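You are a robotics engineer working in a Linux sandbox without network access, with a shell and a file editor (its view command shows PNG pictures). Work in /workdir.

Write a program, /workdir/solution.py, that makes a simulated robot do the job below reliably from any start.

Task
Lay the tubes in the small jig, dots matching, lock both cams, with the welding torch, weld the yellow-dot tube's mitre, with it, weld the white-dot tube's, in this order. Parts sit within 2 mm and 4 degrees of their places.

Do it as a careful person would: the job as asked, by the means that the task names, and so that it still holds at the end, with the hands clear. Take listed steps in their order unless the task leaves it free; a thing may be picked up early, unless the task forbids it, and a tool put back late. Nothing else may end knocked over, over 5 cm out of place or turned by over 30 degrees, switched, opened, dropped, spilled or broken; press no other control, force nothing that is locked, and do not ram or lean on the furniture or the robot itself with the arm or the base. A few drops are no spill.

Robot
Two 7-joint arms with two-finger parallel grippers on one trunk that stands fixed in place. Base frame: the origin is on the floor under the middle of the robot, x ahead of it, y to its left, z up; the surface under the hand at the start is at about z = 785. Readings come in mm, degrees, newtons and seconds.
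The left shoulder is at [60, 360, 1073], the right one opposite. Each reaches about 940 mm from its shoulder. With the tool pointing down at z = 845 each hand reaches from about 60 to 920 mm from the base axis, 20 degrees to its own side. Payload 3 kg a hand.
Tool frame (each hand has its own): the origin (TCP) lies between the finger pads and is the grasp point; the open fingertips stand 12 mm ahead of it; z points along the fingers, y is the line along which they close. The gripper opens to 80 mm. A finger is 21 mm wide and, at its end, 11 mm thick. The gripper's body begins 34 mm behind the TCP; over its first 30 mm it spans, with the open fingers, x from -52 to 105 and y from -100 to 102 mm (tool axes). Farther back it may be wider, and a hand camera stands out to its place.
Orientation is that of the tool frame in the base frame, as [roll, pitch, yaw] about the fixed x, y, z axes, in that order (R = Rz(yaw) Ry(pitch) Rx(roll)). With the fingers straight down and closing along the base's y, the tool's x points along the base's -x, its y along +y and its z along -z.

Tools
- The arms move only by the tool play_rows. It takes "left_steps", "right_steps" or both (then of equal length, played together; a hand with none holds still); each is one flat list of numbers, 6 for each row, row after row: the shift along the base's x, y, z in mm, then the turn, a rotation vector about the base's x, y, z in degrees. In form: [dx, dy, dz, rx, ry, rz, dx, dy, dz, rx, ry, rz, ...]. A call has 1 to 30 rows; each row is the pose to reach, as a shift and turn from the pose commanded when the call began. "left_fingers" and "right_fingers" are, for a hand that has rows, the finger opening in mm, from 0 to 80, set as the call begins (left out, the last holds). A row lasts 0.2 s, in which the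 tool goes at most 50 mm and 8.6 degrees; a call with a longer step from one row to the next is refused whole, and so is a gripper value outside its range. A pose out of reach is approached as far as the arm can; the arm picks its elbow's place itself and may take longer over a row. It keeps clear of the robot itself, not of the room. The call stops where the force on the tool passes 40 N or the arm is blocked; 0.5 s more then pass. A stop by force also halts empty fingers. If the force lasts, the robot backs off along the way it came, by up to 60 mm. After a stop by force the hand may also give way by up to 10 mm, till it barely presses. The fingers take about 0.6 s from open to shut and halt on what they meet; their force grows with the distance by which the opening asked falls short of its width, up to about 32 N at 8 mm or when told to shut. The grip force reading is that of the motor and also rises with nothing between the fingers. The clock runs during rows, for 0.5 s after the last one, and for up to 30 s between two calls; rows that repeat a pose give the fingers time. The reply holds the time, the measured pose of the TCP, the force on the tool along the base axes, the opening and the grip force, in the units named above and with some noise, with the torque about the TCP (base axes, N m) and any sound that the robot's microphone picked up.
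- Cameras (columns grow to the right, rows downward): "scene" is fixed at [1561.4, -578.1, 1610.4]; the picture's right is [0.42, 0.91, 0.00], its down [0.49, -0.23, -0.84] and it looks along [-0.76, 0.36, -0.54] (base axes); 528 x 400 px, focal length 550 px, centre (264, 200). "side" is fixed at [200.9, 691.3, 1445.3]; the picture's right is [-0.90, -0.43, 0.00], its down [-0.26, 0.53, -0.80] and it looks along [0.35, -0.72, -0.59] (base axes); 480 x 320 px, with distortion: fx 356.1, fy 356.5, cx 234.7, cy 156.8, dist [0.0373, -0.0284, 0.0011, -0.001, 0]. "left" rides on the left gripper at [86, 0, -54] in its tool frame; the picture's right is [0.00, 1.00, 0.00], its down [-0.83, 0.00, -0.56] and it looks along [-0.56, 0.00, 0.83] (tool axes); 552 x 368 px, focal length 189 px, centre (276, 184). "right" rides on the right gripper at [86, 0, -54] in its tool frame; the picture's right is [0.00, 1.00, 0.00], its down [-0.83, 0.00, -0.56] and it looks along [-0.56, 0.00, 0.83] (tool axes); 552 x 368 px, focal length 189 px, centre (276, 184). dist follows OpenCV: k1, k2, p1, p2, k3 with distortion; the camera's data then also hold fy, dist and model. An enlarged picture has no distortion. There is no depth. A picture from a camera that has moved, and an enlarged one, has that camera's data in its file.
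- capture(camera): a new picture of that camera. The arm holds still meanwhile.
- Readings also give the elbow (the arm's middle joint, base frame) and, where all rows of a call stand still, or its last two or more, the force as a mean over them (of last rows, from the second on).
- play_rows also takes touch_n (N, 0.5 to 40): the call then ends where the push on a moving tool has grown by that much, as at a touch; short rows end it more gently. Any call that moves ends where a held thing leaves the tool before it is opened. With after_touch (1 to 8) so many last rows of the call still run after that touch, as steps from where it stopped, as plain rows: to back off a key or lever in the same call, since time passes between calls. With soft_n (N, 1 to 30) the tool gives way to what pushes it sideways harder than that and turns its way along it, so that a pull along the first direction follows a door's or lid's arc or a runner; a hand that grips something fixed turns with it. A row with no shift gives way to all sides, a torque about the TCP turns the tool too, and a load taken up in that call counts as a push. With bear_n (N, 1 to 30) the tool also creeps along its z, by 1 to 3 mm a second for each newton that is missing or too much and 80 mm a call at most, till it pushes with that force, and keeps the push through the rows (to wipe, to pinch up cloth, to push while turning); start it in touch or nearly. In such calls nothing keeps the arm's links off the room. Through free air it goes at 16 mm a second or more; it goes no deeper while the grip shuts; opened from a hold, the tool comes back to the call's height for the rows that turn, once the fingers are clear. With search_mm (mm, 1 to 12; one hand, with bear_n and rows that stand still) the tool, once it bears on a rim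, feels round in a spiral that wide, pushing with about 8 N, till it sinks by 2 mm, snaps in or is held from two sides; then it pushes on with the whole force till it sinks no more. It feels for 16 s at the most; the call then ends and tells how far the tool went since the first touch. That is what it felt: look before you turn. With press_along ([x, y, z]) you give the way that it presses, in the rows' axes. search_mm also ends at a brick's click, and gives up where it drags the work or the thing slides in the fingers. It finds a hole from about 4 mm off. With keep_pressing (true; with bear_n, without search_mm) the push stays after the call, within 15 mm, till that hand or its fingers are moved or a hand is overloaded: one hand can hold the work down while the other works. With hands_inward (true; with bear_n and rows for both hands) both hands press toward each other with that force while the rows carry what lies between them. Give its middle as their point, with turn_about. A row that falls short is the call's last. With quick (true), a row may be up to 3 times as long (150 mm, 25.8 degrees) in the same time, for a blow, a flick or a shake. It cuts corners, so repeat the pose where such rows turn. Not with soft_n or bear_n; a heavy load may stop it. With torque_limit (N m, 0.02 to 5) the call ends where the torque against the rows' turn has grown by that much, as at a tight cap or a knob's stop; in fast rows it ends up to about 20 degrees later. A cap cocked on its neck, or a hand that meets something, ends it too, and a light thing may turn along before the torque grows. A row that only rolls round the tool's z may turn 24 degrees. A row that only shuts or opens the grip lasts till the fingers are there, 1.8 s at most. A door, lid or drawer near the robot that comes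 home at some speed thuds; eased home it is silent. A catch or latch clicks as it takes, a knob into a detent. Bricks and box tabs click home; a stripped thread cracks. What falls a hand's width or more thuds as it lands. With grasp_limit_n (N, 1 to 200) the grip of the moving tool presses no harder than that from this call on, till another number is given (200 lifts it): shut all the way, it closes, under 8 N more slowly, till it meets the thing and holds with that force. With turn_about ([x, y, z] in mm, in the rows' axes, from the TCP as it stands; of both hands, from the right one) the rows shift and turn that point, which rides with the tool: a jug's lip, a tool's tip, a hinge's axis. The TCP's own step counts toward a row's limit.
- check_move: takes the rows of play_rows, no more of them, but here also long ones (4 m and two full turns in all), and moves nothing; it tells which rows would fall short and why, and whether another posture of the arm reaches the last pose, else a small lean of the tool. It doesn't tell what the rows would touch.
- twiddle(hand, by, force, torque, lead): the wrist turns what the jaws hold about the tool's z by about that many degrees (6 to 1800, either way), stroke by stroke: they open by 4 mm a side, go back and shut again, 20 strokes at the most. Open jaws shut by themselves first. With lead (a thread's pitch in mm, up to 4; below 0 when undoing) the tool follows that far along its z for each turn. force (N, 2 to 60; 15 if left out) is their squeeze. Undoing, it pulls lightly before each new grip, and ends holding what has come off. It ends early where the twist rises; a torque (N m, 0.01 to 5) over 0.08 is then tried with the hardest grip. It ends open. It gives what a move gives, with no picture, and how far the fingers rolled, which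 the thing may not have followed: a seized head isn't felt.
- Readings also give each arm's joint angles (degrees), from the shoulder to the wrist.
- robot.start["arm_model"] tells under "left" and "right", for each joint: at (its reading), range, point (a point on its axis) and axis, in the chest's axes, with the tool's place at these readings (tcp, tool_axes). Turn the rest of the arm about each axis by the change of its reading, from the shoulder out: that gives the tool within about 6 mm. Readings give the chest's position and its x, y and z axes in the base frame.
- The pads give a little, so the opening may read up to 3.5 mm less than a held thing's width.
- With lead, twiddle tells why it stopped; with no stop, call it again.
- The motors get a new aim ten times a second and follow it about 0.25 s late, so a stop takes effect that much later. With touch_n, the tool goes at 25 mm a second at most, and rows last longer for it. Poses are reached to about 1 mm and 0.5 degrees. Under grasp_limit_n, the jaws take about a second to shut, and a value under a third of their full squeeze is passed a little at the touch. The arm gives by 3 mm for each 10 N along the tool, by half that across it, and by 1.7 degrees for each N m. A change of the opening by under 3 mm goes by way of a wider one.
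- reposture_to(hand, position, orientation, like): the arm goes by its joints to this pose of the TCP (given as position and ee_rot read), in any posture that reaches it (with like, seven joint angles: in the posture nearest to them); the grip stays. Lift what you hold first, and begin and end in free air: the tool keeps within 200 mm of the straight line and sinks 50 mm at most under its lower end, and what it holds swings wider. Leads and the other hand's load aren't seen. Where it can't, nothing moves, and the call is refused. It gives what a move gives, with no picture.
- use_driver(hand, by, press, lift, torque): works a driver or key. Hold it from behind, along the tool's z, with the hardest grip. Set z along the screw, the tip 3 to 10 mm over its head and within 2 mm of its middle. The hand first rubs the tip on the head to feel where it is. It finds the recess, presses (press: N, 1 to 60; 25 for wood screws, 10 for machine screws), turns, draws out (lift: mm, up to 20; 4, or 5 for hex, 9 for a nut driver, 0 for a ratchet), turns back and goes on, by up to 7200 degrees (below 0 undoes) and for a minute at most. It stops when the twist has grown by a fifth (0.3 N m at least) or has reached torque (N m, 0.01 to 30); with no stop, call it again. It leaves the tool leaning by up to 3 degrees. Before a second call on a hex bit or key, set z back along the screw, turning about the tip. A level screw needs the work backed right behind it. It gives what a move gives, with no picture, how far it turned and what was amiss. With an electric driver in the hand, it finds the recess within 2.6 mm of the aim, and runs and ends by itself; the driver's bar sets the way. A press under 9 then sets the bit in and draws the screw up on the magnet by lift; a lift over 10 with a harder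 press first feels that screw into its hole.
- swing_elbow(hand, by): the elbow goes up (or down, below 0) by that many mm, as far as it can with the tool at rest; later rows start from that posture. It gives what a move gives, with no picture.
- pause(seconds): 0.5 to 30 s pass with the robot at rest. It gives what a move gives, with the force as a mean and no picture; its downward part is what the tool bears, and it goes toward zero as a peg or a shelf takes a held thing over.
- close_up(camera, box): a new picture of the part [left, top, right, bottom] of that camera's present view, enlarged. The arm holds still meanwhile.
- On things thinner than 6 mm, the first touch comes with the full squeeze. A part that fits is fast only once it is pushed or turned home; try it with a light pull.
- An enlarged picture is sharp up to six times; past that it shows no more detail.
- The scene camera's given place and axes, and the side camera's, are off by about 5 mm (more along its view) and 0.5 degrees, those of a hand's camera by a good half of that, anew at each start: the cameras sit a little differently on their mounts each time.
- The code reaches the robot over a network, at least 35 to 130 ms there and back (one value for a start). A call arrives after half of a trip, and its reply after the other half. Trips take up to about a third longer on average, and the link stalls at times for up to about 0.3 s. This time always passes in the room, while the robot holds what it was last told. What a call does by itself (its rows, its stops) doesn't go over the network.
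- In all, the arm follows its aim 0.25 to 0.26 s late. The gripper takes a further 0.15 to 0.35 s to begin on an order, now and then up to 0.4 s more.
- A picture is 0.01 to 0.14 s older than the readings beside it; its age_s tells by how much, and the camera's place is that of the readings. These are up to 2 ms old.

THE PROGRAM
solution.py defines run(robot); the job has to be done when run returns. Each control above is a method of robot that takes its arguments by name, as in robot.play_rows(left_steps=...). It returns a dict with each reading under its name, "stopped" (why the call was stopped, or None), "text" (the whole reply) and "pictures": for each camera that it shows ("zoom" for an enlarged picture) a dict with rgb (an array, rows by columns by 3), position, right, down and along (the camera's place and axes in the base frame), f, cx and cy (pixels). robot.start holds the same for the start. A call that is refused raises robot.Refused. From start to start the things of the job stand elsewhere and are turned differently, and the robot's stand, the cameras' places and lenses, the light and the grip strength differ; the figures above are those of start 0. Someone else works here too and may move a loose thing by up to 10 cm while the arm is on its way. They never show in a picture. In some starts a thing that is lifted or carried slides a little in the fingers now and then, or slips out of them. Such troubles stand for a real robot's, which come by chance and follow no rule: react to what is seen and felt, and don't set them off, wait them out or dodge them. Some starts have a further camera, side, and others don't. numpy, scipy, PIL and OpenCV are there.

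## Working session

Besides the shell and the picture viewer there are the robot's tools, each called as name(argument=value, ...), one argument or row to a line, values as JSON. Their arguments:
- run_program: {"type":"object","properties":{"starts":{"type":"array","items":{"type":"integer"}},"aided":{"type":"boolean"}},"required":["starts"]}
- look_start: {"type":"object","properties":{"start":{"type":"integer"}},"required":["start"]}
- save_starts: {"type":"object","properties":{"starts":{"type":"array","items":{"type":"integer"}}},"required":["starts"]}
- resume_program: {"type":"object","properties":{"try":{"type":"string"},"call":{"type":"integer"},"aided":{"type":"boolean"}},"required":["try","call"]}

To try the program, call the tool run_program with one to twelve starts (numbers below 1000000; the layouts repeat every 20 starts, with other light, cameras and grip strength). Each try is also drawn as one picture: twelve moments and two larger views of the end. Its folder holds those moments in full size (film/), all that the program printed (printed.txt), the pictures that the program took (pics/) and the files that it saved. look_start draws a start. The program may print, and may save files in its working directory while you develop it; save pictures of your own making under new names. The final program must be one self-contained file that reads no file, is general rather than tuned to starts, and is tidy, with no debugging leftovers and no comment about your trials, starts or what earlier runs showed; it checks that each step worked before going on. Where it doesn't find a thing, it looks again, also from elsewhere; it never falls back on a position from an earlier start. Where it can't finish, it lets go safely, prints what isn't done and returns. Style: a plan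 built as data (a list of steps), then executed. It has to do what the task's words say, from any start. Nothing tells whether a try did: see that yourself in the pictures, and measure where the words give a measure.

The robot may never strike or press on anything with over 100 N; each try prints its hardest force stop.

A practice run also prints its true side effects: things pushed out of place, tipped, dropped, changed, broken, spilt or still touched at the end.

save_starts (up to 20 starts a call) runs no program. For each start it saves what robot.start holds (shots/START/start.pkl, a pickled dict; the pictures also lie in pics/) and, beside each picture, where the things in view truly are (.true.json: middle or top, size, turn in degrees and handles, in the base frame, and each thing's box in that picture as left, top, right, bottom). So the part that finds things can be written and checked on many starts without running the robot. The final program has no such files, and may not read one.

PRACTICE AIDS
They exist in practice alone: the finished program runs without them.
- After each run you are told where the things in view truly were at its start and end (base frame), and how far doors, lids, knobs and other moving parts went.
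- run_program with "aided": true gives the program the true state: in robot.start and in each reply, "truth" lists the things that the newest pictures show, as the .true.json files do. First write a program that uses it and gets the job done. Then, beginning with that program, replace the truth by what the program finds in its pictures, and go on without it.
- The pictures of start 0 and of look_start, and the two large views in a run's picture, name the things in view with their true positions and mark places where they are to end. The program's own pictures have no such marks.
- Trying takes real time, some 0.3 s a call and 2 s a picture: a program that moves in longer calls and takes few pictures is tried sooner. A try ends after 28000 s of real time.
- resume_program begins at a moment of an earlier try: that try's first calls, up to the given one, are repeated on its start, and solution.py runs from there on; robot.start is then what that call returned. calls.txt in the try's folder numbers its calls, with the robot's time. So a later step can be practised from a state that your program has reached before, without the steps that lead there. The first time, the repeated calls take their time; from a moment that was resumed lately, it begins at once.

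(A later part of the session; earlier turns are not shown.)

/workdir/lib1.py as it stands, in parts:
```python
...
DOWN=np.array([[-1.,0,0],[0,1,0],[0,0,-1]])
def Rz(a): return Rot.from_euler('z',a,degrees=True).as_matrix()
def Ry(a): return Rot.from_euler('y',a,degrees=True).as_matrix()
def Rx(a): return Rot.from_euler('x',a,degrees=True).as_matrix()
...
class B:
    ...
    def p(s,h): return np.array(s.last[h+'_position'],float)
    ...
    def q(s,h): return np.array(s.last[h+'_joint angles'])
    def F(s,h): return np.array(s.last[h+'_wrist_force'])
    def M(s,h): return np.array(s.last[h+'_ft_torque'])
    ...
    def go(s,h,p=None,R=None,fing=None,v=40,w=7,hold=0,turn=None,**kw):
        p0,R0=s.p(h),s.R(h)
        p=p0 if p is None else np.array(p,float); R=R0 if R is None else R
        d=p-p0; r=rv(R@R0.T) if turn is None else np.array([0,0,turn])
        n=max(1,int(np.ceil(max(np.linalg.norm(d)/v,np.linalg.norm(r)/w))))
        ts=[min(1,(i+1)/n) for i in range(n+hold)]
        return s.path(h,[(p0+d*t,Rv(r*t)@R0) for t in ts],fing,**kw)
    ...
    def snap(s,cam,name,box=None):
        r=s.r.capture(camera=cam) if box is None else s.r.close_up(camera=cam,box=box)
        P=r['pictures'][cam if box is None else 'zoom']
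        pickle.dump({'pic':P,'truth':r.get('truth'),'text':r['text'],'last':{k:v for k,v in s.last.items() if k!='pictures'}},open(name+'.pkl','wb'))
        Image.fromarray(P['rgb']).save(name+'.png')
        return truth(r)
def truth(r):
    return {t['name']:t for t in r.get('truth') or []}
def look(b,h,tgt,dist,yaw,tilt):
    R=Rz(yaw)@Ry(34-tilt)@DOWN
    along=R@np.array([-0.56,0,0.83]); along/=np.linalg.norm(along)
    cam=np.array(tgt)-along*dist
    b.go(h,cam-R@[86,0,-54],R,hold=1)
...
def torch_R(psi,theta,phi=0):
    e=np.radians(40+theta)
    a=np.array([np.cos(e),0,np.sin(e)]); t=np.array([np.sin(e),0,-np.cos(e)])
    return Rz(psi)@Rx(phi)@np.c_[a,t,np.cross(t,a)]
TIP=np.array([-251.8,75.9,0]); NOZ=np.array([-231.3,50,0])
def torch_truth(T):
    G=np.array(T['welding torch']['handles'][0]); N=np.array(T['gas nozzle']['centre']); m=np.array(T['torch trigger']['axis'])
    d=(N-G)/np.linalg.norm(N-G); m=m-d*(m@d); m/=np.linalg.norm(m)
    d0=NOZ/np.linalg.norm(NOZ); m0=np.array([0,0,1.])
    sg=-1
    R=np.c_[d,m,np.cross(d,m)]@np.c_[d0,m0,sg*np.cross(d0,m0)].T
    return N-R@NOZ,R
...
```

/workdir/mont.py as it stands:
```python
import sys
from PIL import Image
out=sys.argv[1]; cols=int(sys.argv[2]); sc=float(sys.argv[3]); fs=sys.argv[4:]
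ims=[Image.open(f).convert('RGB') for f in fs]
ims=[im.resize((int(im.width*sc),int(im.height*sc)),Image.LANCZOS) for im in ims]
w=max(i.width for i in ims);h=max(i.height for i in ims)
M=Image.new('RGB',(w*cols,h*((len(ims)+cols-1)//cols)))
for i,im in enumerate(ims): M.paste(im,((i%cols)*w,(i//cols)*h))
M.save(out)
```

run_program(
  starts=[4,1],
  aided=true,
)

```text
start 4: the program ran to its end; ended at 43 s after 51 calls; force stops 0; side effects: none; picture: runs/018_start4/film.png
truly, at the start (base frame, mm): mitred bar middle [610.0, 421.0, 797.0], turned -41.0 degrees; yellow-dot tube middle [625.0, 266.0, 797.0], turned 2.0 degrees; white-dot tube middle [672.0, 313.0, 797.0], turned -2.0 degrees; welding torch middle [644.0, -360.0, 801.0], turned -6.0 degrees; yellow cam lever middle [610.0, 60.0, 811.0], turned to 90.0 degrees (shut 0.0, open 90.0); butt joint plate middle [814.0, 390.0, 787.0], turned -90.0 degrees; white cam lever middle [720.0, 60.0, 811.0], turned to 90.0 degrees (shut 0.0, open 90.0)
truly, at the end (base frame, mm): mitred bar middle [610.0, 421.0, 797.0], turned -41.0 degrees; yellow-dot tube middle [625.0, 266.0, 797.0], turned 2.0 degrees; white-dot tube middle [672.0, 313.0, 797.0], turned -2.0 degrees; welding torch middle [648.0, -359.0, 799.0], turned -5.0 degrees; torch cable middle [744.0, -274.0, 825.0]; torch trigger middle [660.0, -341.0, 800.0], turned to -0.0 degrees (shut 0.0, open 8.0); gas nozzle middle [521.0, -470.0, 798.0], turned -5.0 degrees; near clamp arm middle [1019.0, -281.0, 900.0], turned to 1.3 degrees (shut 0.0, open 85.0); angle bracket middle [837.0, -50.0, 804.0], turned -90.0 degrees; near clamp handle middle [1051.0, -281.0, 950.0], turned to -0.0 degrees (shut 0.0, open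 60.0); fillet base plate middle [820.0, -50.0, 787.0], turned -90.0 degrees; first ram pusher middle [1002.0, -466.0, 877.0], slid to 21.7 (shut 0.0, open 25.0); white cam lever middle [720.0, 60.0, 811.0], turned to 90.0 degrees (shut 0.0, open 90.0); yellow cam lever middle [610.0, 60.0, 811.0], turned to 90.0 degrees (shut 0.0, open 90.0)
truly, parts that move: yellow cam lever turns from 0 (shut) to 90 (open) degrees: 90 at the start, 90 to 90 on the way, 90 at the end; white cam lever turns from 0 (shut) to 90 (open) degrees: 90 at the start, 90 to 90 on the way, 90 at the end; torch trigger turns from 0 (shut) to 8 (open) degrees: -0 at the start, -0 to -0 on the way, -0 at the end; near clamp arm turns from 0 (shut) to 85 (open) degrees: 1.3 at the start, 1.3 to 1.3 on the way, 1.3 at the end; first ram pusher slides from 0 (shut) to 25 (open) mm: 21.7 at the start, 21.7 to 21.7 on the way, 21.7 at the end; near clamp handle turns from 0 (shut) to 60 (open) degrees: -0 at the start, -0 to -0 on the way, -0 at the end
 863.0], 'corners': [[876.0, 23.0, 962.0], [653.0, 33.0, 837.0], [825.0, -872.0, 840.0], [825.0, -872.0, 840.0]], 'top_z': 997.0}
c3 tip [ 532.82 -499.32  949.19] tip in hand [238.83 -81.73 -93.21] F [-0.4 -0.2 -6.5] M tool [ 0.13  0.21 -0.18] {'name': 'torch cable', 'centre': [702.0, -293.0, 890.0], 'corners': [[856.0, 27.0, 1033.0], [689.0, 32.0, 864.0], [825.0, -872.0, 840.0], [825.0, -872.0, 840.0]], 'top_z': 1098.0}
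c4 tip [ 593.62 -472.84  923.77] tip in hand [240.33 -82.26 -93.82] F [-0.7  0.1 -6.6] M tool [ 0.17  0.21 -0.15] {'name': 'torch cable', 'centre': [663.0, -296.0, 981.0], 'corners': [[825.0, -872.0, 840.0], [804.0, -34.0, 1256.0], [600.0, 21.0, 1074.0], [825.0, -872.0, 840.0]], 'top_z': 1257.0}
c5 tip [ 659.29 -399.21  903.05] tip in hand [239.46 -81.38 -95.36] F [-0.1  0.  -7.1] M tool [ 0.13  0.11 -0.13] {'name': 'torch cable', 'centre': [650.0, -343.0, 1058.0], 'corners': [[825.0, -872.0, 840.0], [817.0, -146.0, 1374.0], [540.0, -110.0, 1211.0], [825.0, -872.0, 840.0]], 'top_z': 1412.0}
c6 tip [ 625.64 -470.4   902.98] tip in hand [239.34 -81.49 -94.88] F [ 0.1  1.9 -7.6] M tool [ 0.13  0.17 -0.11] {'name': 'torch cable', 'centre': [681.0, -384.0, 1067.0], 'corners': [[856.0, -267.0, 1390.0], [591.0, -157.0, 1181.0], [825.0, -872.0, 840.0], [825.0, -872.0, 840.0]], 'top_z': 1418.0}
c7 tip [ 513.97 -417.56  939.68] tip in hand [240.1  -82.51 -93.05] F [ 0.2 -0.4 -7.2] M tool [ 0.24  0.16 -0.05] {'name': 'torch cable', 'centre': [774.0, -303.0, 929.0], 'corners': [[970.0, -30.0, 1107.0], [789.0, 14.0, 963.0], [632.0, -575.0, 802.0], [825.0, -872.0, 840.0]], 'top_z': 1125.0}
c8 tip [ 448.16 -419.5   968.78] tip in hand [249.22 -83.09 -63.63] F [ 0.4 -0.6 -5.9] M tool [ 0.05  0.07 -0.03] {'name': 'torch cable', 'centre': [781.0, -310.0, 847.0], 'corners': [[997.0, -36.0, 889.0], [795.0, 10.0, 823.0], [633.0, -574.0, 804.0], [825.0, -872.0, 840.0]], 'top_z': 949.0}
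c9 tip [ 517.22 -501.92  822.  ] tip in hand [257.75 -75.72  29.29] F [ 1.  -0.1 -6.5] M tool [ 0.01 -0.04  0.11] {'name': 'torch cable', 'centre': [745.0, -273.0, 830.0], 'corners': [[927.0, 44.0, 866.0], [721.0, 73.0, 828.0], [825.0, -872.0, 840.0], [825.0, -872.0, 840.0]], 'top_z': 875.0}
ca tip [ 518.71 -502.52  792.69] tip in hand [253.97 -76.42 254.37] F [ 0.8 -0.6  0. ] M tool [-0.03  0.02  0.02] {'name': 'torch cable', 'centre': [744.0, -274.0, 825.0], 'corners': [[913.0, 53.0, 881.0], [732.0, 82.0, 833.0], [825.0, -872.0, 840.0], [825.0, -872.0, 840.0]], 'top_z': 884.0}

start 1: the program ran to its end; ended at 43 s after 51 calls; force stops 0; side effects: none; picture: runs/018_start1/film.png
truly, at the start (base frame, mm): mitred bar middle [435.0, 112.0, 797.0], turned -89.0 degrees; yellow-dot tube middle [464.0, 188.0, 797.0], turned -10.0 degrees; white-dot tube middle [350.0, 308.0, 797.0], turned 63.0 degrees; welding torch middle [436.0, -430.0, 800.0], turned -3.0 degrees; near frame rail middle [795.0, -58.0, 869.0], turned -90.0 degrees; angle bracket middle [637.0, -100.0, 804.0], turned -90.0 degrees; fillet base plate middle [620.0, -100.0, 787.0], turned -90.0 degrees; near clamp handle middle [851.0, -331.0, 950.0], turned to -0.0 degrees (shut 0.0, open 60.0); near clamp arm middle [819.0, -331.0, 900.0], turned to 1.3 degrees (shut 0.0, open 85.0); channel offcut middle [660.0, 29.0, 810.0], turned -90.0 degrees; torch cable middle [531.0, -333.0, 822.0]; white cam lever middle [520.0, 10.0, 811.0], turned to 90.0 degrees (shut 0.0, open 90.0); butt joint plate middle [614.0, 340.0, 787.0], turned -90.0 degrees; channel offcut middle [660.0, 106.0, 810.0], turned -92.0 degrees; yellow cam lever middle [410.0, 10.0, 811.0], turned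 to 90.0 degrees (shut 0.0, open 90.0); butt joint plate middle [666.0, 340.0, 787.0], turned -90.0 degrees
truly, at the end (base frame, mm): mitred bar middle [435.0, 112.0, 797.0], turned -89.0 degrees; yellow-dot tube middle [464.0, 188.0, 797.0], turned -10.0 degrees; white-dot tube middle [350.0, 308.0, 797.0], turned 63.0 degrees; welding torch middle [422.0, -418.0, 812.0], turned -21.0 degrees; torch trigger middle [438.0, -403.0, 813.0], turned to -0.0 degrees (shut 0.0, open 8.0); torch cable middle [606.0, -357.0, 837.0]; gas nozzle middle [272.0, -494.0, 795.0], turned -21.0 degrees; box section offcut middle [680.0, 542.0, 812.0], turned 0.0 degrees; butt joint plate middle [614.0, 340.0, 787.0], turned -90.0 degrees; near clamp arm middle [819.0, -331.0, 900.0], turned to 1.3 degrees (shut 0.0, open 85.0); near clamp handle middle [851.0, -331.0, 950.0], turned to -0.0 degrees (shut 0.0, open 60.0); angle bracket middle [637.0, -100.0, 804.0], turned -90.0 degrees; fillet base plate middle [620.0, -100.0, 787.0], turned -90.0 degrees; butt joint plate middle [666.0, 340.0, 787.0], turned -90.0 degrees; first ram pusher middle [802.0, -516.0, 877.0], slid to 21.7 (shut 0.0, open 25.0); square tube middle [814.0, 511.0, 865.0], turned 0.0 degrees
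truly, parts that move: near clamp handle turns from 0 (shut) to 60 (open) degrees: -0 at the start, -0 to -0 on the way, -0 at the end; near clamp arm turns from 0 (shut) to 85 (open) degrees: 1.3 at the start, 1.3 to 1.3 on the way, 1.3 at the end; white cam lever turns from 0 (shut) to 90 (open) degrees: 90 at the start, 90 to 90 on the way, 90 at the end; yellow cam lever turns from 0 (shut) to 90 (open) degrees: 90 at the start, 90 to 90 on the way, 90 at the end; torch trigger turns from 0 (shut) to 8 (open) degrees: -0 at the start, -0 to -0 on the way, -0 at the end; first ram pusher slides from 0 (shut) to 25 (open) mm: 21.7 at the start, 21.7 to 21.7 on the way, 21.7 at the end
.83 -96.97] F [ 0.1 -0.3 -7.2] M tool [ 0.08  0.4  -0.09] {'name': 'torch cable', 'centre': [536.0, -336.0, 894.0], 'corners': [[690.0, -14.0, 1019.0], [535.0, -22.0, 859.0], [625.0, -922.0, 840.0], [625.0, -922.0, 840.0]], 'top_z': 1092.0}
c4 tip [ 386.11 -544.76  931.88] tip in hand [237.52 -76.4  -99.51] F [ 0.  -0.1 -7.8] M tool [ 0.19  0.29 -0.06] {'name': 'torch cable', 'centre': [499.0, -333.0, 976.0], 'corners': [[596.0, -16.0, 1216.0], [468.0, -6.0, 1067.0], [625.0, -922.0, 840.0], [625.0, -922.0, 840.0]], 'top_z': 1238.0}
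c5 tip [ 443.64 -473.74  907.93] tip in hand [ 238.18  -73.63 -101.01] F [-0.4  1.1 -6.8] M tool [ 0.16  0.21 -0.04] {'name': 'torch cable', 'centre': [489.0, -371.0, 1060.0], 'corners': [[625.0, -922.0, 840.0], [631.0, -169.0, 1380.0], [399.0, -124.0, 1220.0], [625.0, -922.0, 840.0]], 'top_z': 1409.0}
c6 tip [ 409.96 -542.73  907.91] tip in hand [236.72 -76.87 -98.5 ] F [-1.   0.  -7.4] M tool [0.21 0.22 0.01] {'name': 'torch cable', 'centre': [534.0, -419.0, 1068.0], 'corners': [[693.0, -303.0, 1393.0], [479.0, -180.0, 1175.0], [625.0, -922.0, 840.0], [625.0, -922.0, 840.0]], 'top_z': 1412.0}
c7 tip [ 300.24 -484.49  944.92] tip in hand [237.29 -78.48 -96.52] F [ 0.6  0.5 -7.3] M tool [0.22 0.3  0.09] {'name': 'torch cable', 'centre': [618.0, -362.0, 912.0], 'corners': [[844.0, -114.0, 1056.0], [654.0, -64.0, 908.0], [463.0, -637.0, 815.0], [625.0, -922.0, 840.0]], 'top_z': 1083.0}
c8 tip [ 239.9  -478.16 1007.56] tip in hand [ 236.35  -77.12 -100.84] F [-0.2  0.  -5.6] M tool [-0.04 -0.03 -0.07] {'name': 'torch cable', 'centre': [615.0, -372.0, 848.0], 'corners': [[846.0, -123.0, 899.0], [634.0, -69.0, 830.0], [459.0, -622.0, 810.0], [625.0, -922.0, 840.0]], 'top_z': 932.0}
c9 tip [ 318.31 -578.95  819.7 ] tip in hand [253.93 -80.66  33.24] F [ 1.3  0.  -5.8] M tool [-0.08 -0.02  0.36] {'name': 'torch cable', 'centre': [600.0, -343.0, 839.0], 'corners': [[816.0, -47.0, 892.0], [637.0, -21.0, 834.0], [625.0, -922.0, 840.0], [625.0, -922.0, 840.0]], 'top_z': 901.0}
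   ! 38.8 ["stopped in row 9 (right hand): the force on the tool changed by as much as was asked; the commanded pose now lies on the row's line, as far along as the tool got"]
ca tip [ 261.76 -525.4   795.67] tip in hand [269.58   4.26 260.24] F [-0.3 -0.6 -0.6] M tool [-0.01  0.01 -0.03] {'name': 'torch cable', 'centre': [606.0, -357.0, 837.0], 'corners': [[821.0, -81.0, 897.0], [622.0, -44.0, 826.0], [625.0, -922.0, 840.0], [625.0, -922.0, 840.0]], 'top_z': 910.0}
```

```bash
cd /workdir && R=runs/018_start4 && python3 mont.py v/c4.png 4 0.9 $R/c[0-9].png $R/ca.png $R/cas.png;  R=runs/018_start1 && python3 mont.py v/c1.png 4 0.9 $R/c[0-9].png $R/ca.png $R/cas.png
```

```text
(no output)
```

View /workdir/v/c4.png

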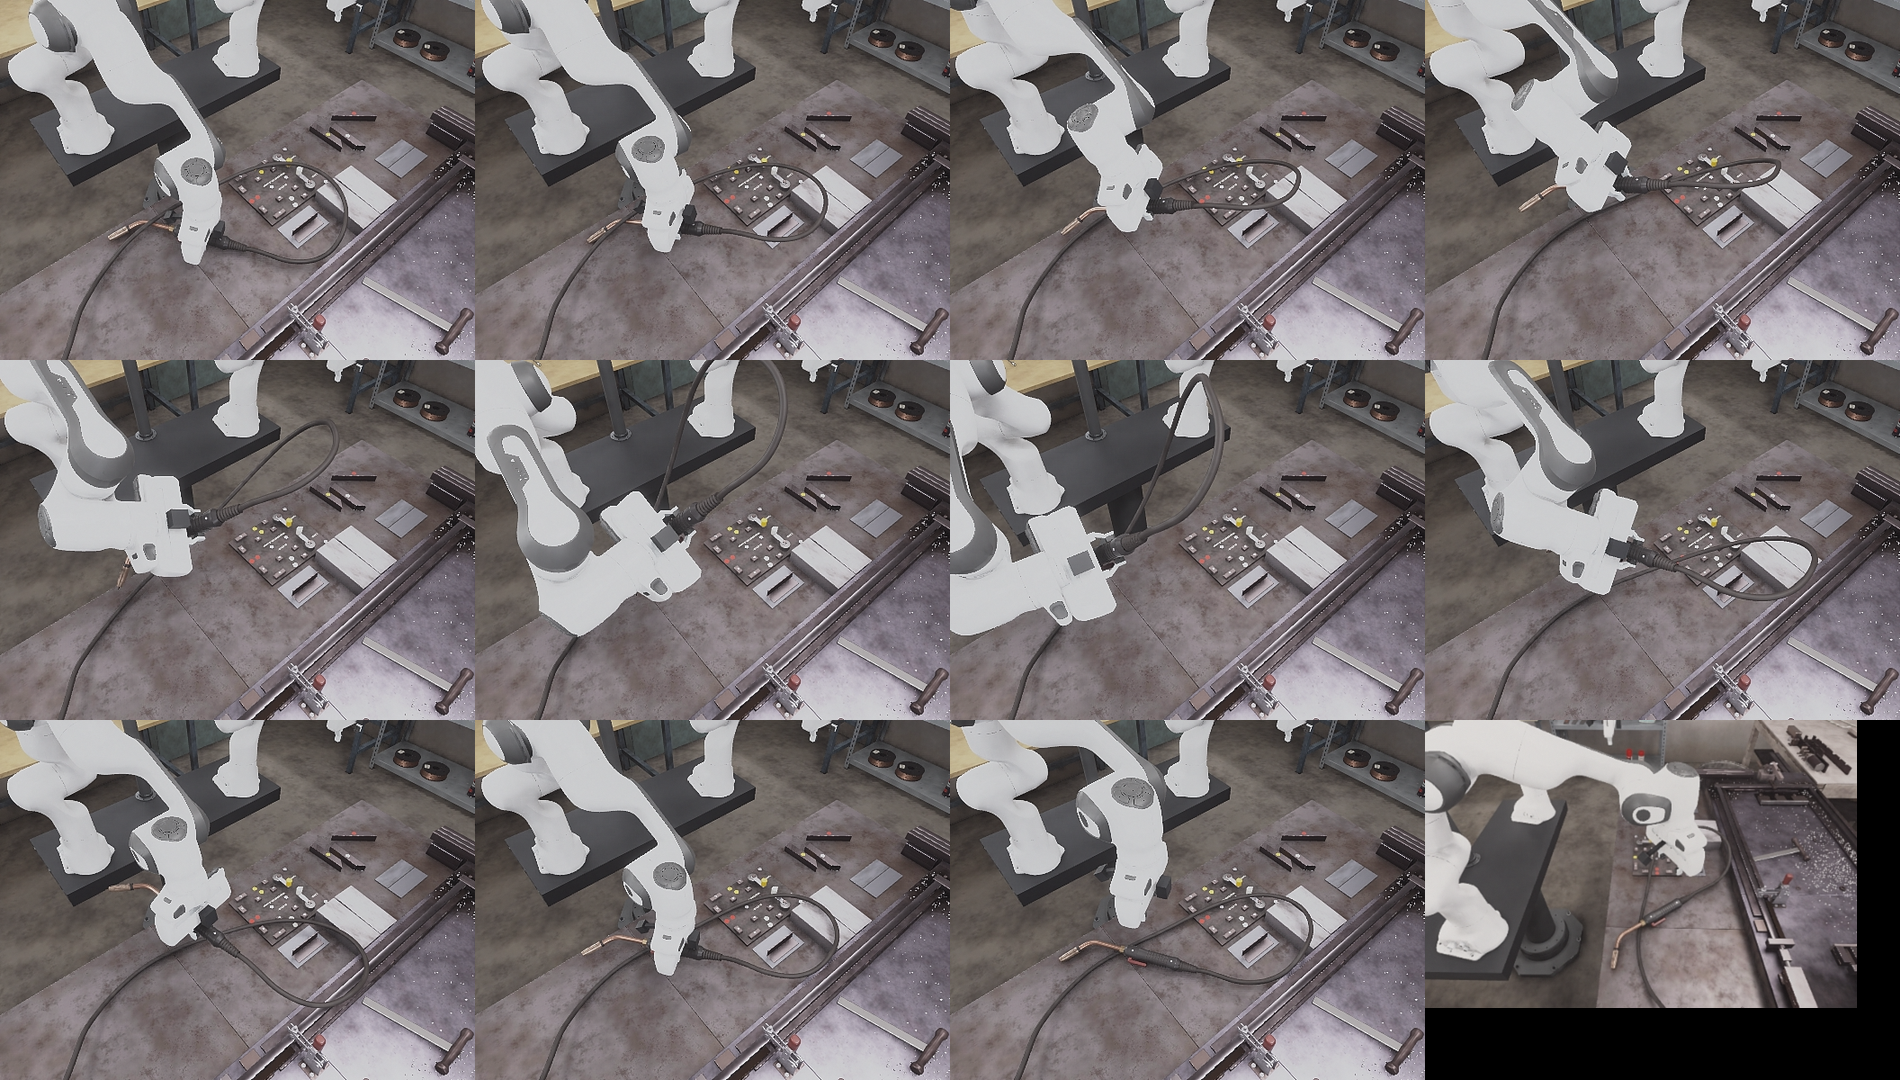

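View /workdir/v/c1.png

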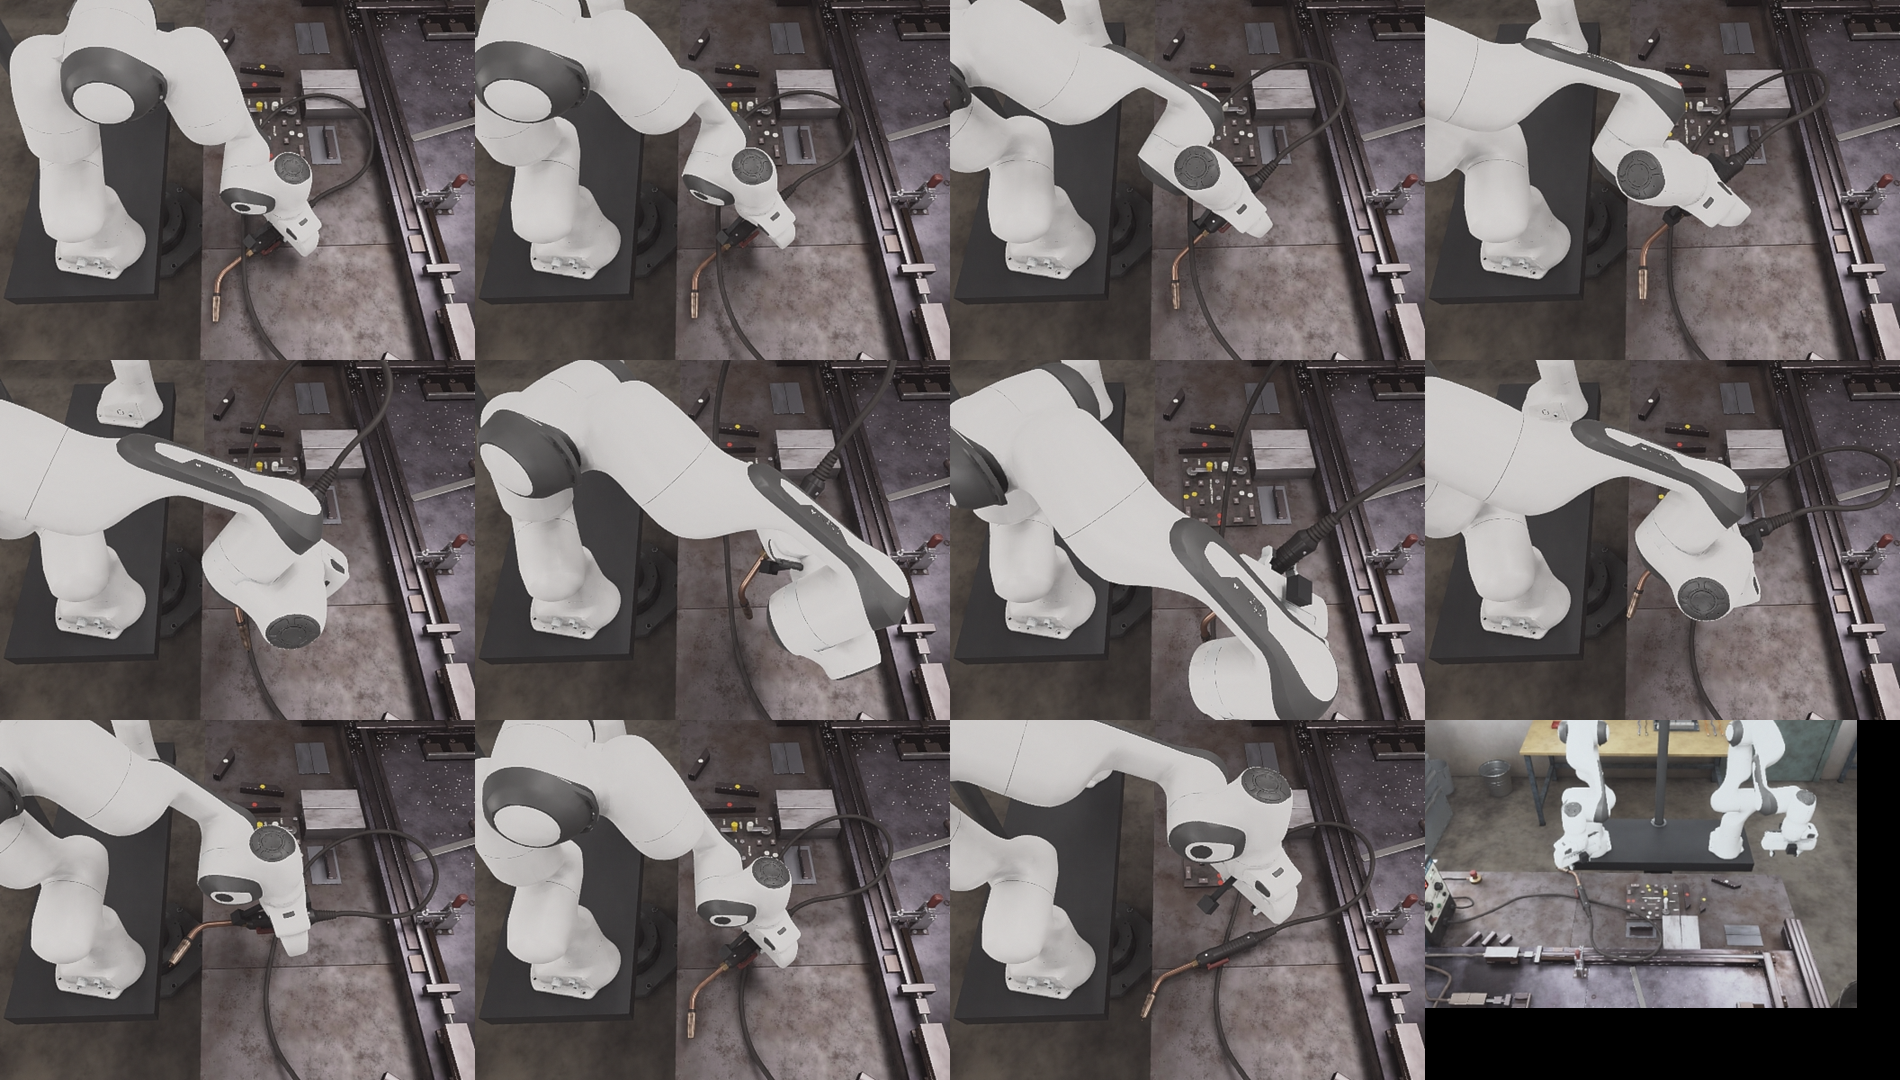

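```bash
cd /workdir && cat > e6.py <<'EOF'
def tt(b,tag,pic=True):
    T=b.snap('right','tmp')
    if pic: T.update(b.snap('scene',tag)); T.update(b.snap('side',tag+'s'))
    G,R=torch_truth(T)
    Rh=b.R('right'); loc=Rh.T@R
    print(tag,'tip',G+R@TIP,'tip in hand',Rh.T@(G+R@TIP-b.p('right')),'F',b.F('right'),'M tool',Rh.T@b.M('right'),'FL',b.F('left'))
    return G,R
def run(robot):
    b=B(robot); h='right'
    T=truth(robot.start)
    c=(np.array(T['white cam lever']['pivot'])+T['yellow cam lever']['pivot'])/2
    O=np.array([round(c[0]/5)*5,c[1]-147.5,795]); print(O)
    b.go('left',[450,480,1100])
    look(b,h,O+[-30,-300,0],330,0,25); T.update(b.snap(h,'look'))
    G,RT=torch_truth(T)
    a=RT[:,0]; yaw=np.degrees(np.arctan2(a[1],a[0])); R0=Rz(yaw)@DOWN
    g=G+8*a; g[2]=802
    b.go(h,g+[0,0,100],R0,fing=60); b.go(h,g,R0,v=15,hold=1)
    b.go(h,fing=0,hold=4); print(b.last['right_grip_force'])
    def ori(psi,e,roll):
        return Rz(psi)@Ry(-e)@Rx(roll)@DOWN
    def aim(tip,Rw,G,RT,**kw):
        D=Rw@RT.T
        return b.go(h,tip+D@(b.p(h)-G-RT@TIP),D@b.R(h),**kw)
    b.go(h,g+[0,0,50],ori(yaw,5,0),v=15); tt(b,'a1',0)
    b.go(h,g+[0,0,130],ori(yaw,10,0),v=15); tt(b,'a2',0)
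    b.go(h,g+[0,0,200],ori(yaw,14,40),v=15,w=5); tt(b,'a3',0)
    b.go(h,g+[0,0,250],ori(yaw-5,22,80),v=15,w=5); tt(b,'c0')
    b.go(h,g+[0,0,320],ori(15,52,90),v=15,w=5); G,RT=tt(b,'c1')
    Rw=torch_R(15,12)
    for k,(name,sx) in enumerate([('yellow',-1),('white',1)]):
        A=O+[80*sx,-12.5,25+5]
        aim(A+[0,0,60],Rw,G,RT,v=20,w=4); G,RT=tt(b,'over',0)
        aim(A,Rw,G,RT,v=8,hold=1); G,RT=tt(b,'c%d'%(2+3*k)); print('want',A,b.q(h))
        look(b,'left',A+[0,0,10],210,-90,60); b.snap('left','tipw_'+name); tt(b,'c%d'%(3+3*k))
        b.go('left',b.p('left')+[0,150,0])
        a,t,m=RT.T; k10=np.radians(10); x=-a*np.cos(k10)+t*np.sin(k10); RL=np.c_[x,np.cross(m,x),m]
        pl=G+RT@[-14,30,0]+RL@[8,-32,0]
        b.go('left',pl-RL[:,2]*200,RL,fing=70); print('left',b.q('left')); tt(b,'pre',0)
        b.go('left',pl-RL[:,2]*50,RL,v=20); tt(b,'near',0); b.go('left',pl,RL,v=10,hold=1); print('left',b.q('left'),RL.T@(b.p('left')-pl))
        G,RT=tt(b,'c%d'%(4+3*k)); b.snap('left','thumb_'+name)
        b.go('left',b.p('left')-RL[:,2]*200,v=20)
        b.go(h,b.p(h)+[0,0,30],v=10); G,RT=tt(b,'up',0)
EOF
cat lib1.py e6.py > solution.py
```

```text
(no output)
```

run_program(
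  starts=[4,1,9],
  aided=true,
)

```text
start 4: the program crashed; ended at 49 s after 44 calls; force stops 0; side effects: none; picture: runs/019_start4/film.png
truly, at the start (base frame, mm): mitred bar middle [610.0, 421.0, 797.0], turned -41.0 degrees; yellow-dot tube middle [625.0, 266.0, 797.0], turned 2.0 degrees; white-dot tube middle [672.0, 313.0, 797.0], turned -2.0 degrees; welding torch middle [644.0, -360.0, 801.0], turned -6.0 degrees; yellow cam lever middle [610.0, 60.0, 811.0], turned to 90.0 degrees (shut 0.0, open 90.0); butt joint plate middle [814.0, 390.0, 787.0], turned -90.0 degrees; white cam lever middle [720.0, 60.0, 811.0], turned to 90.0 degrees (shut 0.0, open 90.0)
truly, at the end (base frame, mm): mitred bar middle [610.0, 421.0, 797.0], turned -41.0 degrees; yellow-dot tube middle [625.0, 266.0, 797.0], turned 2.0 degrees; white-dot tube middle [672.0, 313.0, 797.0], turned -2.0 degrees; welding torch middle [663.0, -80.0, 1031.0], turned 15.0 degrees; torch trigger middle [669.0, -78.0, 1053.0], turned to -0.0 degrees (shut 0.0, open 8.0); torch cable middle [654.0, -297.0, 1049.0]; yellow cam lever middle [610.0, 60.0, 811.0], turned to 90.0 degrees (shut 0.0, open 90.0); white cam lever middle [720.0, 60.0, 811.0], turned to 90.0 degrees (shut 0.0, open 90.0); channel offcut middle [860.0, 79.0, 810.0], turned -90.0 degrees; channel offcut middle [860.0, 156.0, 810.0], turned -92.0 degrees; angle bracket middle [837.0, -50.0, 804.0], turned -90.0 degrees; fillet base plate middle [820.0, -50.0, 787.0], turned -90.0 degrees; near frame rail middle [996.0, -8.0, 869.0], turned -90.0 degrees; butt joint plate middle [814.0, 390.0, 787.0], turned -90.0 degrees; near clamp arm middle [1019.0, -281.0, 900.0], turned to 1.3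 degrees (shut 0.0, open 85.0)
truly, parts that move: yellow cam lever turns from 0 (shut) to 90 (open) degrees: 90 at the start, 90 to 90 on the way, 90 at the end; white cam lever turns from 0 (shut) to 90 (open) degrees: 90 at the start, 90 to 90 on the way, 90 at the end; torch trigger turns from 0 (shut) to 8 (open) degrees: -0 at the start, -0 to -0 on the way, -0 at the end; near clamp arm turns from 0 (shut) to 85 (open) degrees: 1.3 at the start, 1.3 to 1.3 on the way, 1.3 at the end; first ram pusher slides from 0 (shut) to 25 (open) mm: 21.7 at the start, 21.7 to 21.7 on the way, 21.7 at the end; near clamp handle turns from 0 (shut) to 60 (open) degrees: -0 at the start, -0 to -0 on the way, -0 at the end
[665.  -87.5 795. ]
22.9
a1 tip [ 526.15 -499.51  791.19] tip in hand [254.63 -80.06  36.62] F [-0.3 -0.2 -6.9] M tool [0.1  0.02 0.03] FL [ 0.2  0.9 -0.6]
a2 tip [ 555.97 -488.26  800.53] tip in hand [238.09 -85.84  94.89] F [-0.5  0.  -6.7] M tool [ 0.17  0.19 -0.05] FL [ 0.4 -0.6  0.1]
a3 tip [ 522.99 -412.56  821.4 ] tip in hand [238.45 -86.1   93.25] F [ 0.6  0.3 -7. ] M tool [0.23 0.2  0.05] FL [-1.   0.6 -0.1]
c0 tip [ 574.46 -485.93  901.54] tip in hand [ 235.17  -84.29 -102.17] F [ 0.8 -0.2 -7.4] M tool [0.3  0.16 0.06] FL [-0.4  0.2  0.3]
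c1 tip [ 634.74 -411.79  885.67] tip in hand [ 235.3   -83.77 -102.76] F [-0.2  0.6 -7.8] M tool [ 0.16  0.14 -0.11] FL [0.3 0.1 0.2]
over tip [ 587.86 -100.05  882.98] tip in hand [ 234.59  -84.28 -103.52] F [ 0.3 -0.3 -6.6] M tool [-0.03  0.01 -0.16] FL [0.  0.2 0.4]
c2 tip [ 584.51 -100.01  825.9 ] tip in hand [ 235.2   -84.07 -103.08] F [-0.6 -1.  -6.4] M tool [ 0.04  0.03 -0.17] FL [-0.3 -0.3  0.8]
want [ 585. -100.  825.] [-14.9  37.5  26.7 101.1  94.7  89.4 -94.2]
c3 tip [ 584.51 -100.01  825.9 ] tip in hand [ 235.33  -84.21 -102.83] F [-0.1 -0.8 -7.2] M tool [ 0.02  0.01 -0.14] FL [0.3 0.2 0.8]
left [  -1.6   11.2    9.5  130.   107.    74.3 -115.6]
pre tip [584.46 -99.91 825.89] tip in hand [ 234.9   -84.18 -102.31] F [-0.2 -0.3 -7.2] M tool [ 0.01 -0.01 -0.16] FL [-0.6  0.1  0.3]
near tip [ 584.46 -101.02  825.88] tip in hand [ 234.66  -84.01 -103.49] F [ 0.2 -0.1 -6.8] M tool [ 0.02 -0.02 -0.18] FL [-0.5  0.  -0.8]
left [  14.    27.9   15.3  105.4  118.3   55.9 -116.1] [ 1.88  0.23 -0.23]
c4 tip [ 585.63 -101.    825.93] tip in hand [ 234.87  -84.65 -102.18] F [ 1.6 -2.3 -6.3] M tool [ 0.07  0.04 -0.27] FL [-1.6  1.9 -0.6]
Traceback (most recent call last):
  File "solution.py", line 121, in run
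    b.go(h,b.p(h)+[0,0,30],v=10); G,RT=tt(b,'up',0)
                                       ~~^^^^^^^^^^
  File "solution.py", line 82, in tt
    G,R=torch_truth(T)
        ~~~~~~~~~~~^^^
  File "solution.py", line 67, in torch_truth
    G=np.array(T['welding torch']['handles'][0]); N=np.array(T['gas nozzle']['centre']); m=np.array(T['torch trigger']['axis'])
                                                             ~^^^^^^^^^^^^^^
KeyError: 'gas nozzle'

start 1: the program ran to its end; ended at 72 s after 68 calls; force stops 0; side effects: none; picture: runs/019_start1/film.png
truly, at the start (base frame, mm): mitred bar middle [435.0, 112.0, 797.0], turned -89.0 degrees; yellow-dot tube middle [464.0, 188.0, 797.0], turned -10.0 degrees; white-dot tube middle [350.0, 308.0, 797.0], turned 63.0 degrees; welding torch middle [436.0, -430.0, 800.0], turned -3.0 degrees; near frame rail middle [795.0, -58.0, 869.0], turned -90.0 degrees; angle bracket middle [637.0, -100.0, 804.0], turned -90.0 degrees; fillet base plate middle [620.0, -100.0, 787.0], turned -90.0 degrees; near clamp handle middle [851.0, -331.0, 950.0], turned to -0.0 degrees (shut 0.0, open 60.0); near clamp arm middle [819.0, -331.0, 900.0], turned to 1.3 degrees (shut 0.0, open 85.0); channel offcut middle [660.0, 29.0, 810.0], turned -90.0 degrees; torch cable middle [531.0, -333.0, 822.0]; white cam lever middle [520.0, 10.0, 811.0], turned to 90.0 degrees (shut 0.0, open 90.0); butt joint plate middle [614.0, 340.0, 787.0], turned -90.0 degrees; channel offcut middle [660.0, 106.0, 810.0], turned -92.0 degrees; yellow cam lever middle [410.0, 10.0, 811.0], turned to 90.0 degrees (shut 0.0, open 90.0); butt joint plate middle [666.0, 340.0, 787.0], turned -90.0 degrees
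truly, at the end (base frame, mm): mitred bar middle [435.0, 112.0, 797.0], turned -89.0 degrees; yellow-dot tube middle [464.0, 188.0, 797.0], turned -10.0 degrees; white-dot tube middle [350.0, 308.0, 797.0], turned 63.0 degrees; welding torch middle [624.0, -130.0, 1030.0], turned 15.0 degrees; torch trigger middle [629.0, -128.0, 1051.0], turned to -0.0 degrees (shut 0.0, open 8.0); torch cable middle [587.0, -333.0, 1061.0]; gas nozzle middle [538.0, -152.0, 887.0], turned 15.0 degrees; white cam lever middle [520.0, 10.0, 811.0], turned to 90.0 degrees (shut 0.0, open 90.0); channel offcut middle [660.0, 29.0, 810.0], turned -90.0 degrees; channel offcut middle [660.0, 106.0, 810.0], turned -92.0 degrees; yellow cam lever middle [410.0, 10.0, 811.0], turned to 90.0 degrees (shut 0.0, open 90.0); near frame rail middle [795.0, -58.0, 869.0], turned -90.0 degrees; angle bracket middle [637.0, -100.0, 804.0], turned -90.0 degrees; fillet base plate middle [620.0, -100.0, 787.0], turned -90.0 degrees; near clamp handle middle [851.0, -331.0, 950.0], turned to -0.0 degrees (shut 0.0, open 60.0); near clamp arm middle [819.0, -331.0, 900.0], turned to 1.3 degrees (shut 0.0, open 85.0)
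truly, parts that move: near clamp handle turns from 0 (shut) to 60 (open) degrees: -0 at the start, -0 to -0 on the way, -0 at the end; near clamp arm turns from 0 (shut) to 85 (open) degrees: 1.3 at the start, 1.3 to 1.3 on the way, 1.3 at the end; white cam lever turns from 0 (shut) to 90 (open) degrees: 90 at the start, 90 to 90 on the way, 90 at the end; yellow cam lever turns from 0 (shut) to 90 (open) degrees: 90 at the start, 90 to 90 on the way, 90 at the end; torch trigger turns from 0 (shut) to 8 (open) degrees: -0 at the start, -0 to -0 on the way, -0 at the end; first ram pusher slides from 0 (shut) to 25 (open) mm: 21.7 at the start, 21.7 to 21.7 on the way, 21.7 at the end
 14.66] F [-0.2 -0.6 -7.5] M tool [0.11 0.04 0.04] FL [-0.5 -0.2  0.4]
c1 tip [ 372.68 -371.67  873.09] tip in hand [256.78 -76.16  13.99] F [-1.   0.  -6.8] M tool [ 0.08  0.03 -0.13] FL [-0.3  0.1 -0.4]
over tip [ 385.64 -148.79  883.94] tip in hand [255.64 -76.65  15.08] F [-0.4 -0.6 -8. ] M tool [ 0.06 -0.03 -0.06] FL [-0.5  0.   0.1]
c2 tip [ 385.34 -152.29  823.84] tip in hand [256.88 -76.1   15.19] F [-0.1  0.2 -7.3] M tool [ 0.06 -0.01 -0.04] FL [-0.6 -0.4 -0.1]
want [ 385. -150.  825.] [  12.5    0.3   -8.4  137.7   81.2   90.4 -100. ]
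c3 tip [ 385.46 -152.28  823.87] tip in hand [256.65 -76.34  15.23] F [-0.4  0.1 -7.2] M tool [ 0.07 -0.04 -0.09] FL [ 0.3 -0.6  0.1]
left [  45.6  -16.1  -23.5  161.3  120.7   66.  -127. ]
pre tip [ 385.46 -152.28  823.87] tip in hand [256.55 -76.14  15.23] F [-1.2 -0.5 -7.6] M tool [ 0.05 -0.03 -0.07] FL [ 0.1 -0.8 -1. ]
near tip [ 385.46 -152.28  823.87] tip in hand [256.69 -76.32  15.03] F [-0.4  0.3 -7.6] M tool [ 0.06 -0.02 -0.05] FL [-0.7 -0.1  0.3]
left [  54.7    8.6  -11.3  132.6  142.2   58.8 -127.5] [-0.14 -1.17  0.85]
c4 tip [ 385.47 -152.33  823.87] tip in hand [256.69 -76.28  15.3 ] F [ 0.9 -0.6 -8.2] M tool [ 0.11 -0.06 -0.09] FL [-0.6  0.8  0.6]
up tip [ 385.47 -153.33  853.87] tip in hand [256.49 -76.33  14.54] F [-0.2 -0.3 -7.9] M tool [ 0.01 -0.08 -0.06] FL [-0.1  0.5  0.1]
over tip [ 546.57 -149.13  885.9 ] tip in hand [255.64 -76.84  14.43] F [-0.2  0.1 -7.1] M tool [ 0.04 -0.07 -0.07] FL [-0.2  0.6  0.9]
c5 tip [ 543.49 -148.81  824.9 ] tip in hand [256.25 -76.89  14.6 ] F [-0.5 -0.5 -7.6] M tool [ 0.12 -0.02 -0.1 ] FL [ 0.9 -0.3 -0.8]
want [ 545. -150.  825.] [ 12.4  24.2 -11.4 105.8  84.2  96.7 -92.4]
c6 tip [ 543.49 -148.81  824.9 ] tip in hand [256.24 -76.86  15.01] F [-1.  -0.1 -7.1] M tool [ 0.07 -0.03 -0.09] FL [-0.3  0.4 -0.8]
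left [  34.4    7.7  -20.   135.1  115.2   74.1 -117.4]
pre tip [ 543.44 -148.83  824.89] tip in hand [256.36 -76.78  14.62] F [ 0.4  0.4 -7.3] M tool [ 0.08 -0.01 -0.08] FL [-0.1  0.   1. ]
near tip [ 543.49 -148.81  824.9 ] tip in hand [256.31 -77.01  14.39] F [-0.4 -0.2 -7.8] M tool [ 0.09 -0.03 -0.06] FL [-0.4 -0.6 -0.2]
left [  46.1   25.8  -14.   108.3  130.5   60.1 -113.5] [-0.2  -1.44  0.25]
c7 tip [ 543.49 -148.81  824.9 ] tip in hand [256.31 -76.82  14.62] F [-0.6 -0.4 -7.8] M tool [ 0.06 -0.04 -0.08] FL [ 0.   1.2 -0.2]
up tip [ 545.5  -149.7   854.91] tip in hand [256.35 -76.87  15.32] F [ 1.2 -0.1 -8. ] M tool [ 0.04 -0.04 -0.13] FL [ 0.8  0.7 -0.3]

start 9: the program ran to its end; ended at 70 s after 68 calls; force stops 0; side effects: none; picture: runs/019_start9/film.png
truly, at the start (base frame, mm): mitred bar middle [649.0, 206.0, 797.0], turned -90.0 degrees; yellow-dot tube middle [624.0, 283.0, 797.0], turned -11.0 degrees; white-dot tube middle [627.0, 400.0, 797.0], turned 8.0 degrees; welding torch middle [643.0, -355.0, 801.0], turned -5.0 degrees; yellow cam lever middle [610.0, 60.0, 811.0], turned to 90.0 degrees (shut 0.0, open 90.0); torch cable middle [717.0, -277.0, 824.0]; white cam lever middle [720.0, 60.0, 811.0], turned to 90.0 degrees (shut 0.0, open 90.0); torch trigger middle [655.0, -336.0, 801.0], turned to -0.0 degrees (shut 0.0, open 8.0); angle bracket middle [837.0, -50.0, 804.0], turned -90.0 degrees; fillet base plate middle [820.0, -50.0, 787.0], turned -90.0 degrees; channel offcut middle [860.0, 79.0, 810.0], turned -90.0 degrees
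truly, at the end (base frame, mm): mitred bar middle [649.0, 206.0, 797.0], turned -90.0 degrees; yellow-dot tube middle [624.0, 283.0, 797.0], turned -11.0 degrees; white-dot tube middle [627.0, 400.0, 797.0], turned 8.0 degrees; welding torch middle [768.0, -80.0, 1078.0], turned 15.0 degrees; torch trigger middle [773.0, -79.0, 1099.0], turned to -0.0 degrees (shut 0.0, open 8.0); torch cable middle [727.0, -292.0, 1074.0]; gas nozzle middle [682.0, -103.0, 935.0], turned 15.0 degrees; white cam lever middle [720.0, 60.0, 811.0], turned to 90.0 degrees (shut 0.0, open 90.0); yellow cam lever middle [610.0, 60.0, 811.0], turned to 90.0 degrees (shut 0.0, open 90.0); channel offcut middle [860.0, 79.0, 810.0], turned -90.0 degrees; channel offcut middle [860.0, 156.0, 810.0], turned -92.0 degrees; angle bracket middle [837.0, -50.0, 804.0], turned -90.0 degrees; near frame rail middle [996.0, -8.0, 869.0], turned -90.0 degrees; fillet base plate middle [820.0, -50.0, 787.0], turned -90.0 degrees; near clamp handle middle [1051.0, -281.0, 950.0], turned to -0.0 degrees (shut 0.0, open 60.0); near clamp arm middle [1019.0, -281.0, 900.0], turned to 1.3 degrees (shut 0.0, open 85.0)
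truly, parts that move: yellow cam lever turns from 0 (shut) to 90 (open) degrees: 90 at the start, 90 to 90 on the way, 90 at the end; white cam lever turns from 0 (shut) to 90 (open) degrees: 90 at the start, 90 to 90 on the way, 90 at the end; torch trigger turns from 0 (shut) to 8 (open) degrees: -0 at the start, -0 to -0 on the way, -0 at the end; near clamp arm turns from 0 (shut) to 85 (open) degrees: 1.3 at the start, 1.3 to 1.3 on the way, 1.3 at the end; first ram pusher slides from 0 (shut) to 25 (open) mm: 21.7 at the start, 21.7 to 21.7 on the way, 21.7 at the end; near clamp handle turns from 0 (shut) to 60 (open) degrees: -0 at the start, -0 to -0 on the way, -0 at the end
 -84.84  19.7 ] F [-0.1 -0.2 -7.1] M tool [ 0.08 -0.   -0.15] FL [-0.4 -1.2 -0.4]
c2 tip [ 584.57 -100.78  824.93] tip in hand [259.   -85.22  20.13] F [ 0.8 -0.3 -7.7] M tool [ 0.06 -0.01 -0.12] FL [0.3 0.2 0.1]
want [ 585. -100.  825.] [-15.6  40.7  30.1  86.3  65.7  88.  -81. ]
c3 tip [584.57 -99.78 824.93] tip in hand [259.3  -85.8   20.28] F [-0.4 -0.5 -7.6] M tool [ 0.1   0.04 -0.15] FL [-1.2  0.1 -1. ]
left [   0.2   10.6    8.8  130.2  107.9   73.4 -115.6]
pre tip [ 584.45 -100.89  824.89] tip in hand [259.54 -84.84  19.6 ] F [ 0.  -0.2 -8. ] M tool [ 0.1   0.01 -0.15] FL [-0.2 -0.1  0.3]
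near tip [ 584.57 -100.89  824.92] tip in hand [259.36 -85.17  19.38] F [-0.4 -1.  -7. ] M tool [ 0.1   0.06 -0.12] FL [ 0.1 -0.1  0.4]
left [  16.1   27.8   13.5  105.2  119.5   55.7 -116.4] [2.16 0.57 2.18]
c4 tip [ 584.57 -100.89  824.92] tip in hand [259.3  -85.08  19.59] F [ 0.1 -0.6 -7. ] M tool [ 0.07  0.03 -0.13] FL [-0.2  0.5  0.2]
up tip [583.45 -98.78 856.9 ] tip in hand [258.97 -84.99  20.59] F [ 0.7 -0.9 -7.6] M tool [ 0.14  0.02 -0.15] FL [-0.3  0.5 -1. ]
   ! 49.4 ['right hand out of reach, approached as far as the arm can: row 7 (row 7: the arm is stretched; short by 20.0 mm and 0.0 degrees)']
over tip [ 691.51 -102.01  875.9 ] tip in hand [259.54 -85.    19.84] F [ 0.6  0.6 -7.8] M tool [ 0.1   0.04 -0.18] FL [-0.4  0.2  0.1]
   ! 50.4 ['right hand out of reach, approached as far as the arm can: row 1 (row 1: the arm is stretched; short by 6.0 mm and 0.0 degrees)']
c5 tip [ 691.51 -101.01  874.9 ] tip in hand [259.54 -85.22  19.75] F [-0.4 -0.3 -6.3] M tool [ 0.11 -0.01 -0.15] FL [-0.5  0.8 -0.4]
want [ 745. -100.  825.] [ -2.6  71.7  31.4  26.4  56.9  97.6 -54.9]
c6 tip [ 691.51 -101.01  874.9 ] tip in hand [259.71 -85.23  20.36] F [-0.2  0.  -7.8] M tool [ 0.09  0.02 -0.14] FL [ 0.2 -0.1 -0.5]
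left [  -1.7   22.     9.7  107.5  102.    71.  -104.4]
pre tip [ 692.63 -101.    874.93] tip in hand [258.63 -85.55  20.23] F [ 0.2  0.2 -7.1] M tool [ 0.07  0.04 -0.19] FL [ 0.1 -0.2  0.6]
near tip [ 692.63 -101.    874.93] tip in hand [258.61 -85.57  20.33] F [ 0.1  0.  -7. ] M tool [ 0.12 -0.03 -0.17] FL [-0.6 -0.2  0. ]
left [ 14.9  40.2  13.1  79.2 105.6  51.8 -98.8] [-1.13 -0.28  1.58]
c7 tip [ 692.63 -101.    874.93] tip in hand [258.66 -85.53  20.14] F [-1.4 -0.6 -7.2] M tool [ 0.1   0.01 -0.16] FL [ 0.2 -0.2 -0.1]
up tip [ 689.56 -101.07  902.9 ] tip in hand [259.12 -85.34  20.14] F [ 0.   0.1 -7.4] M tool [ 0.09  0.02 -0.18] FL [-0.2 -0.5 -0.3]
```

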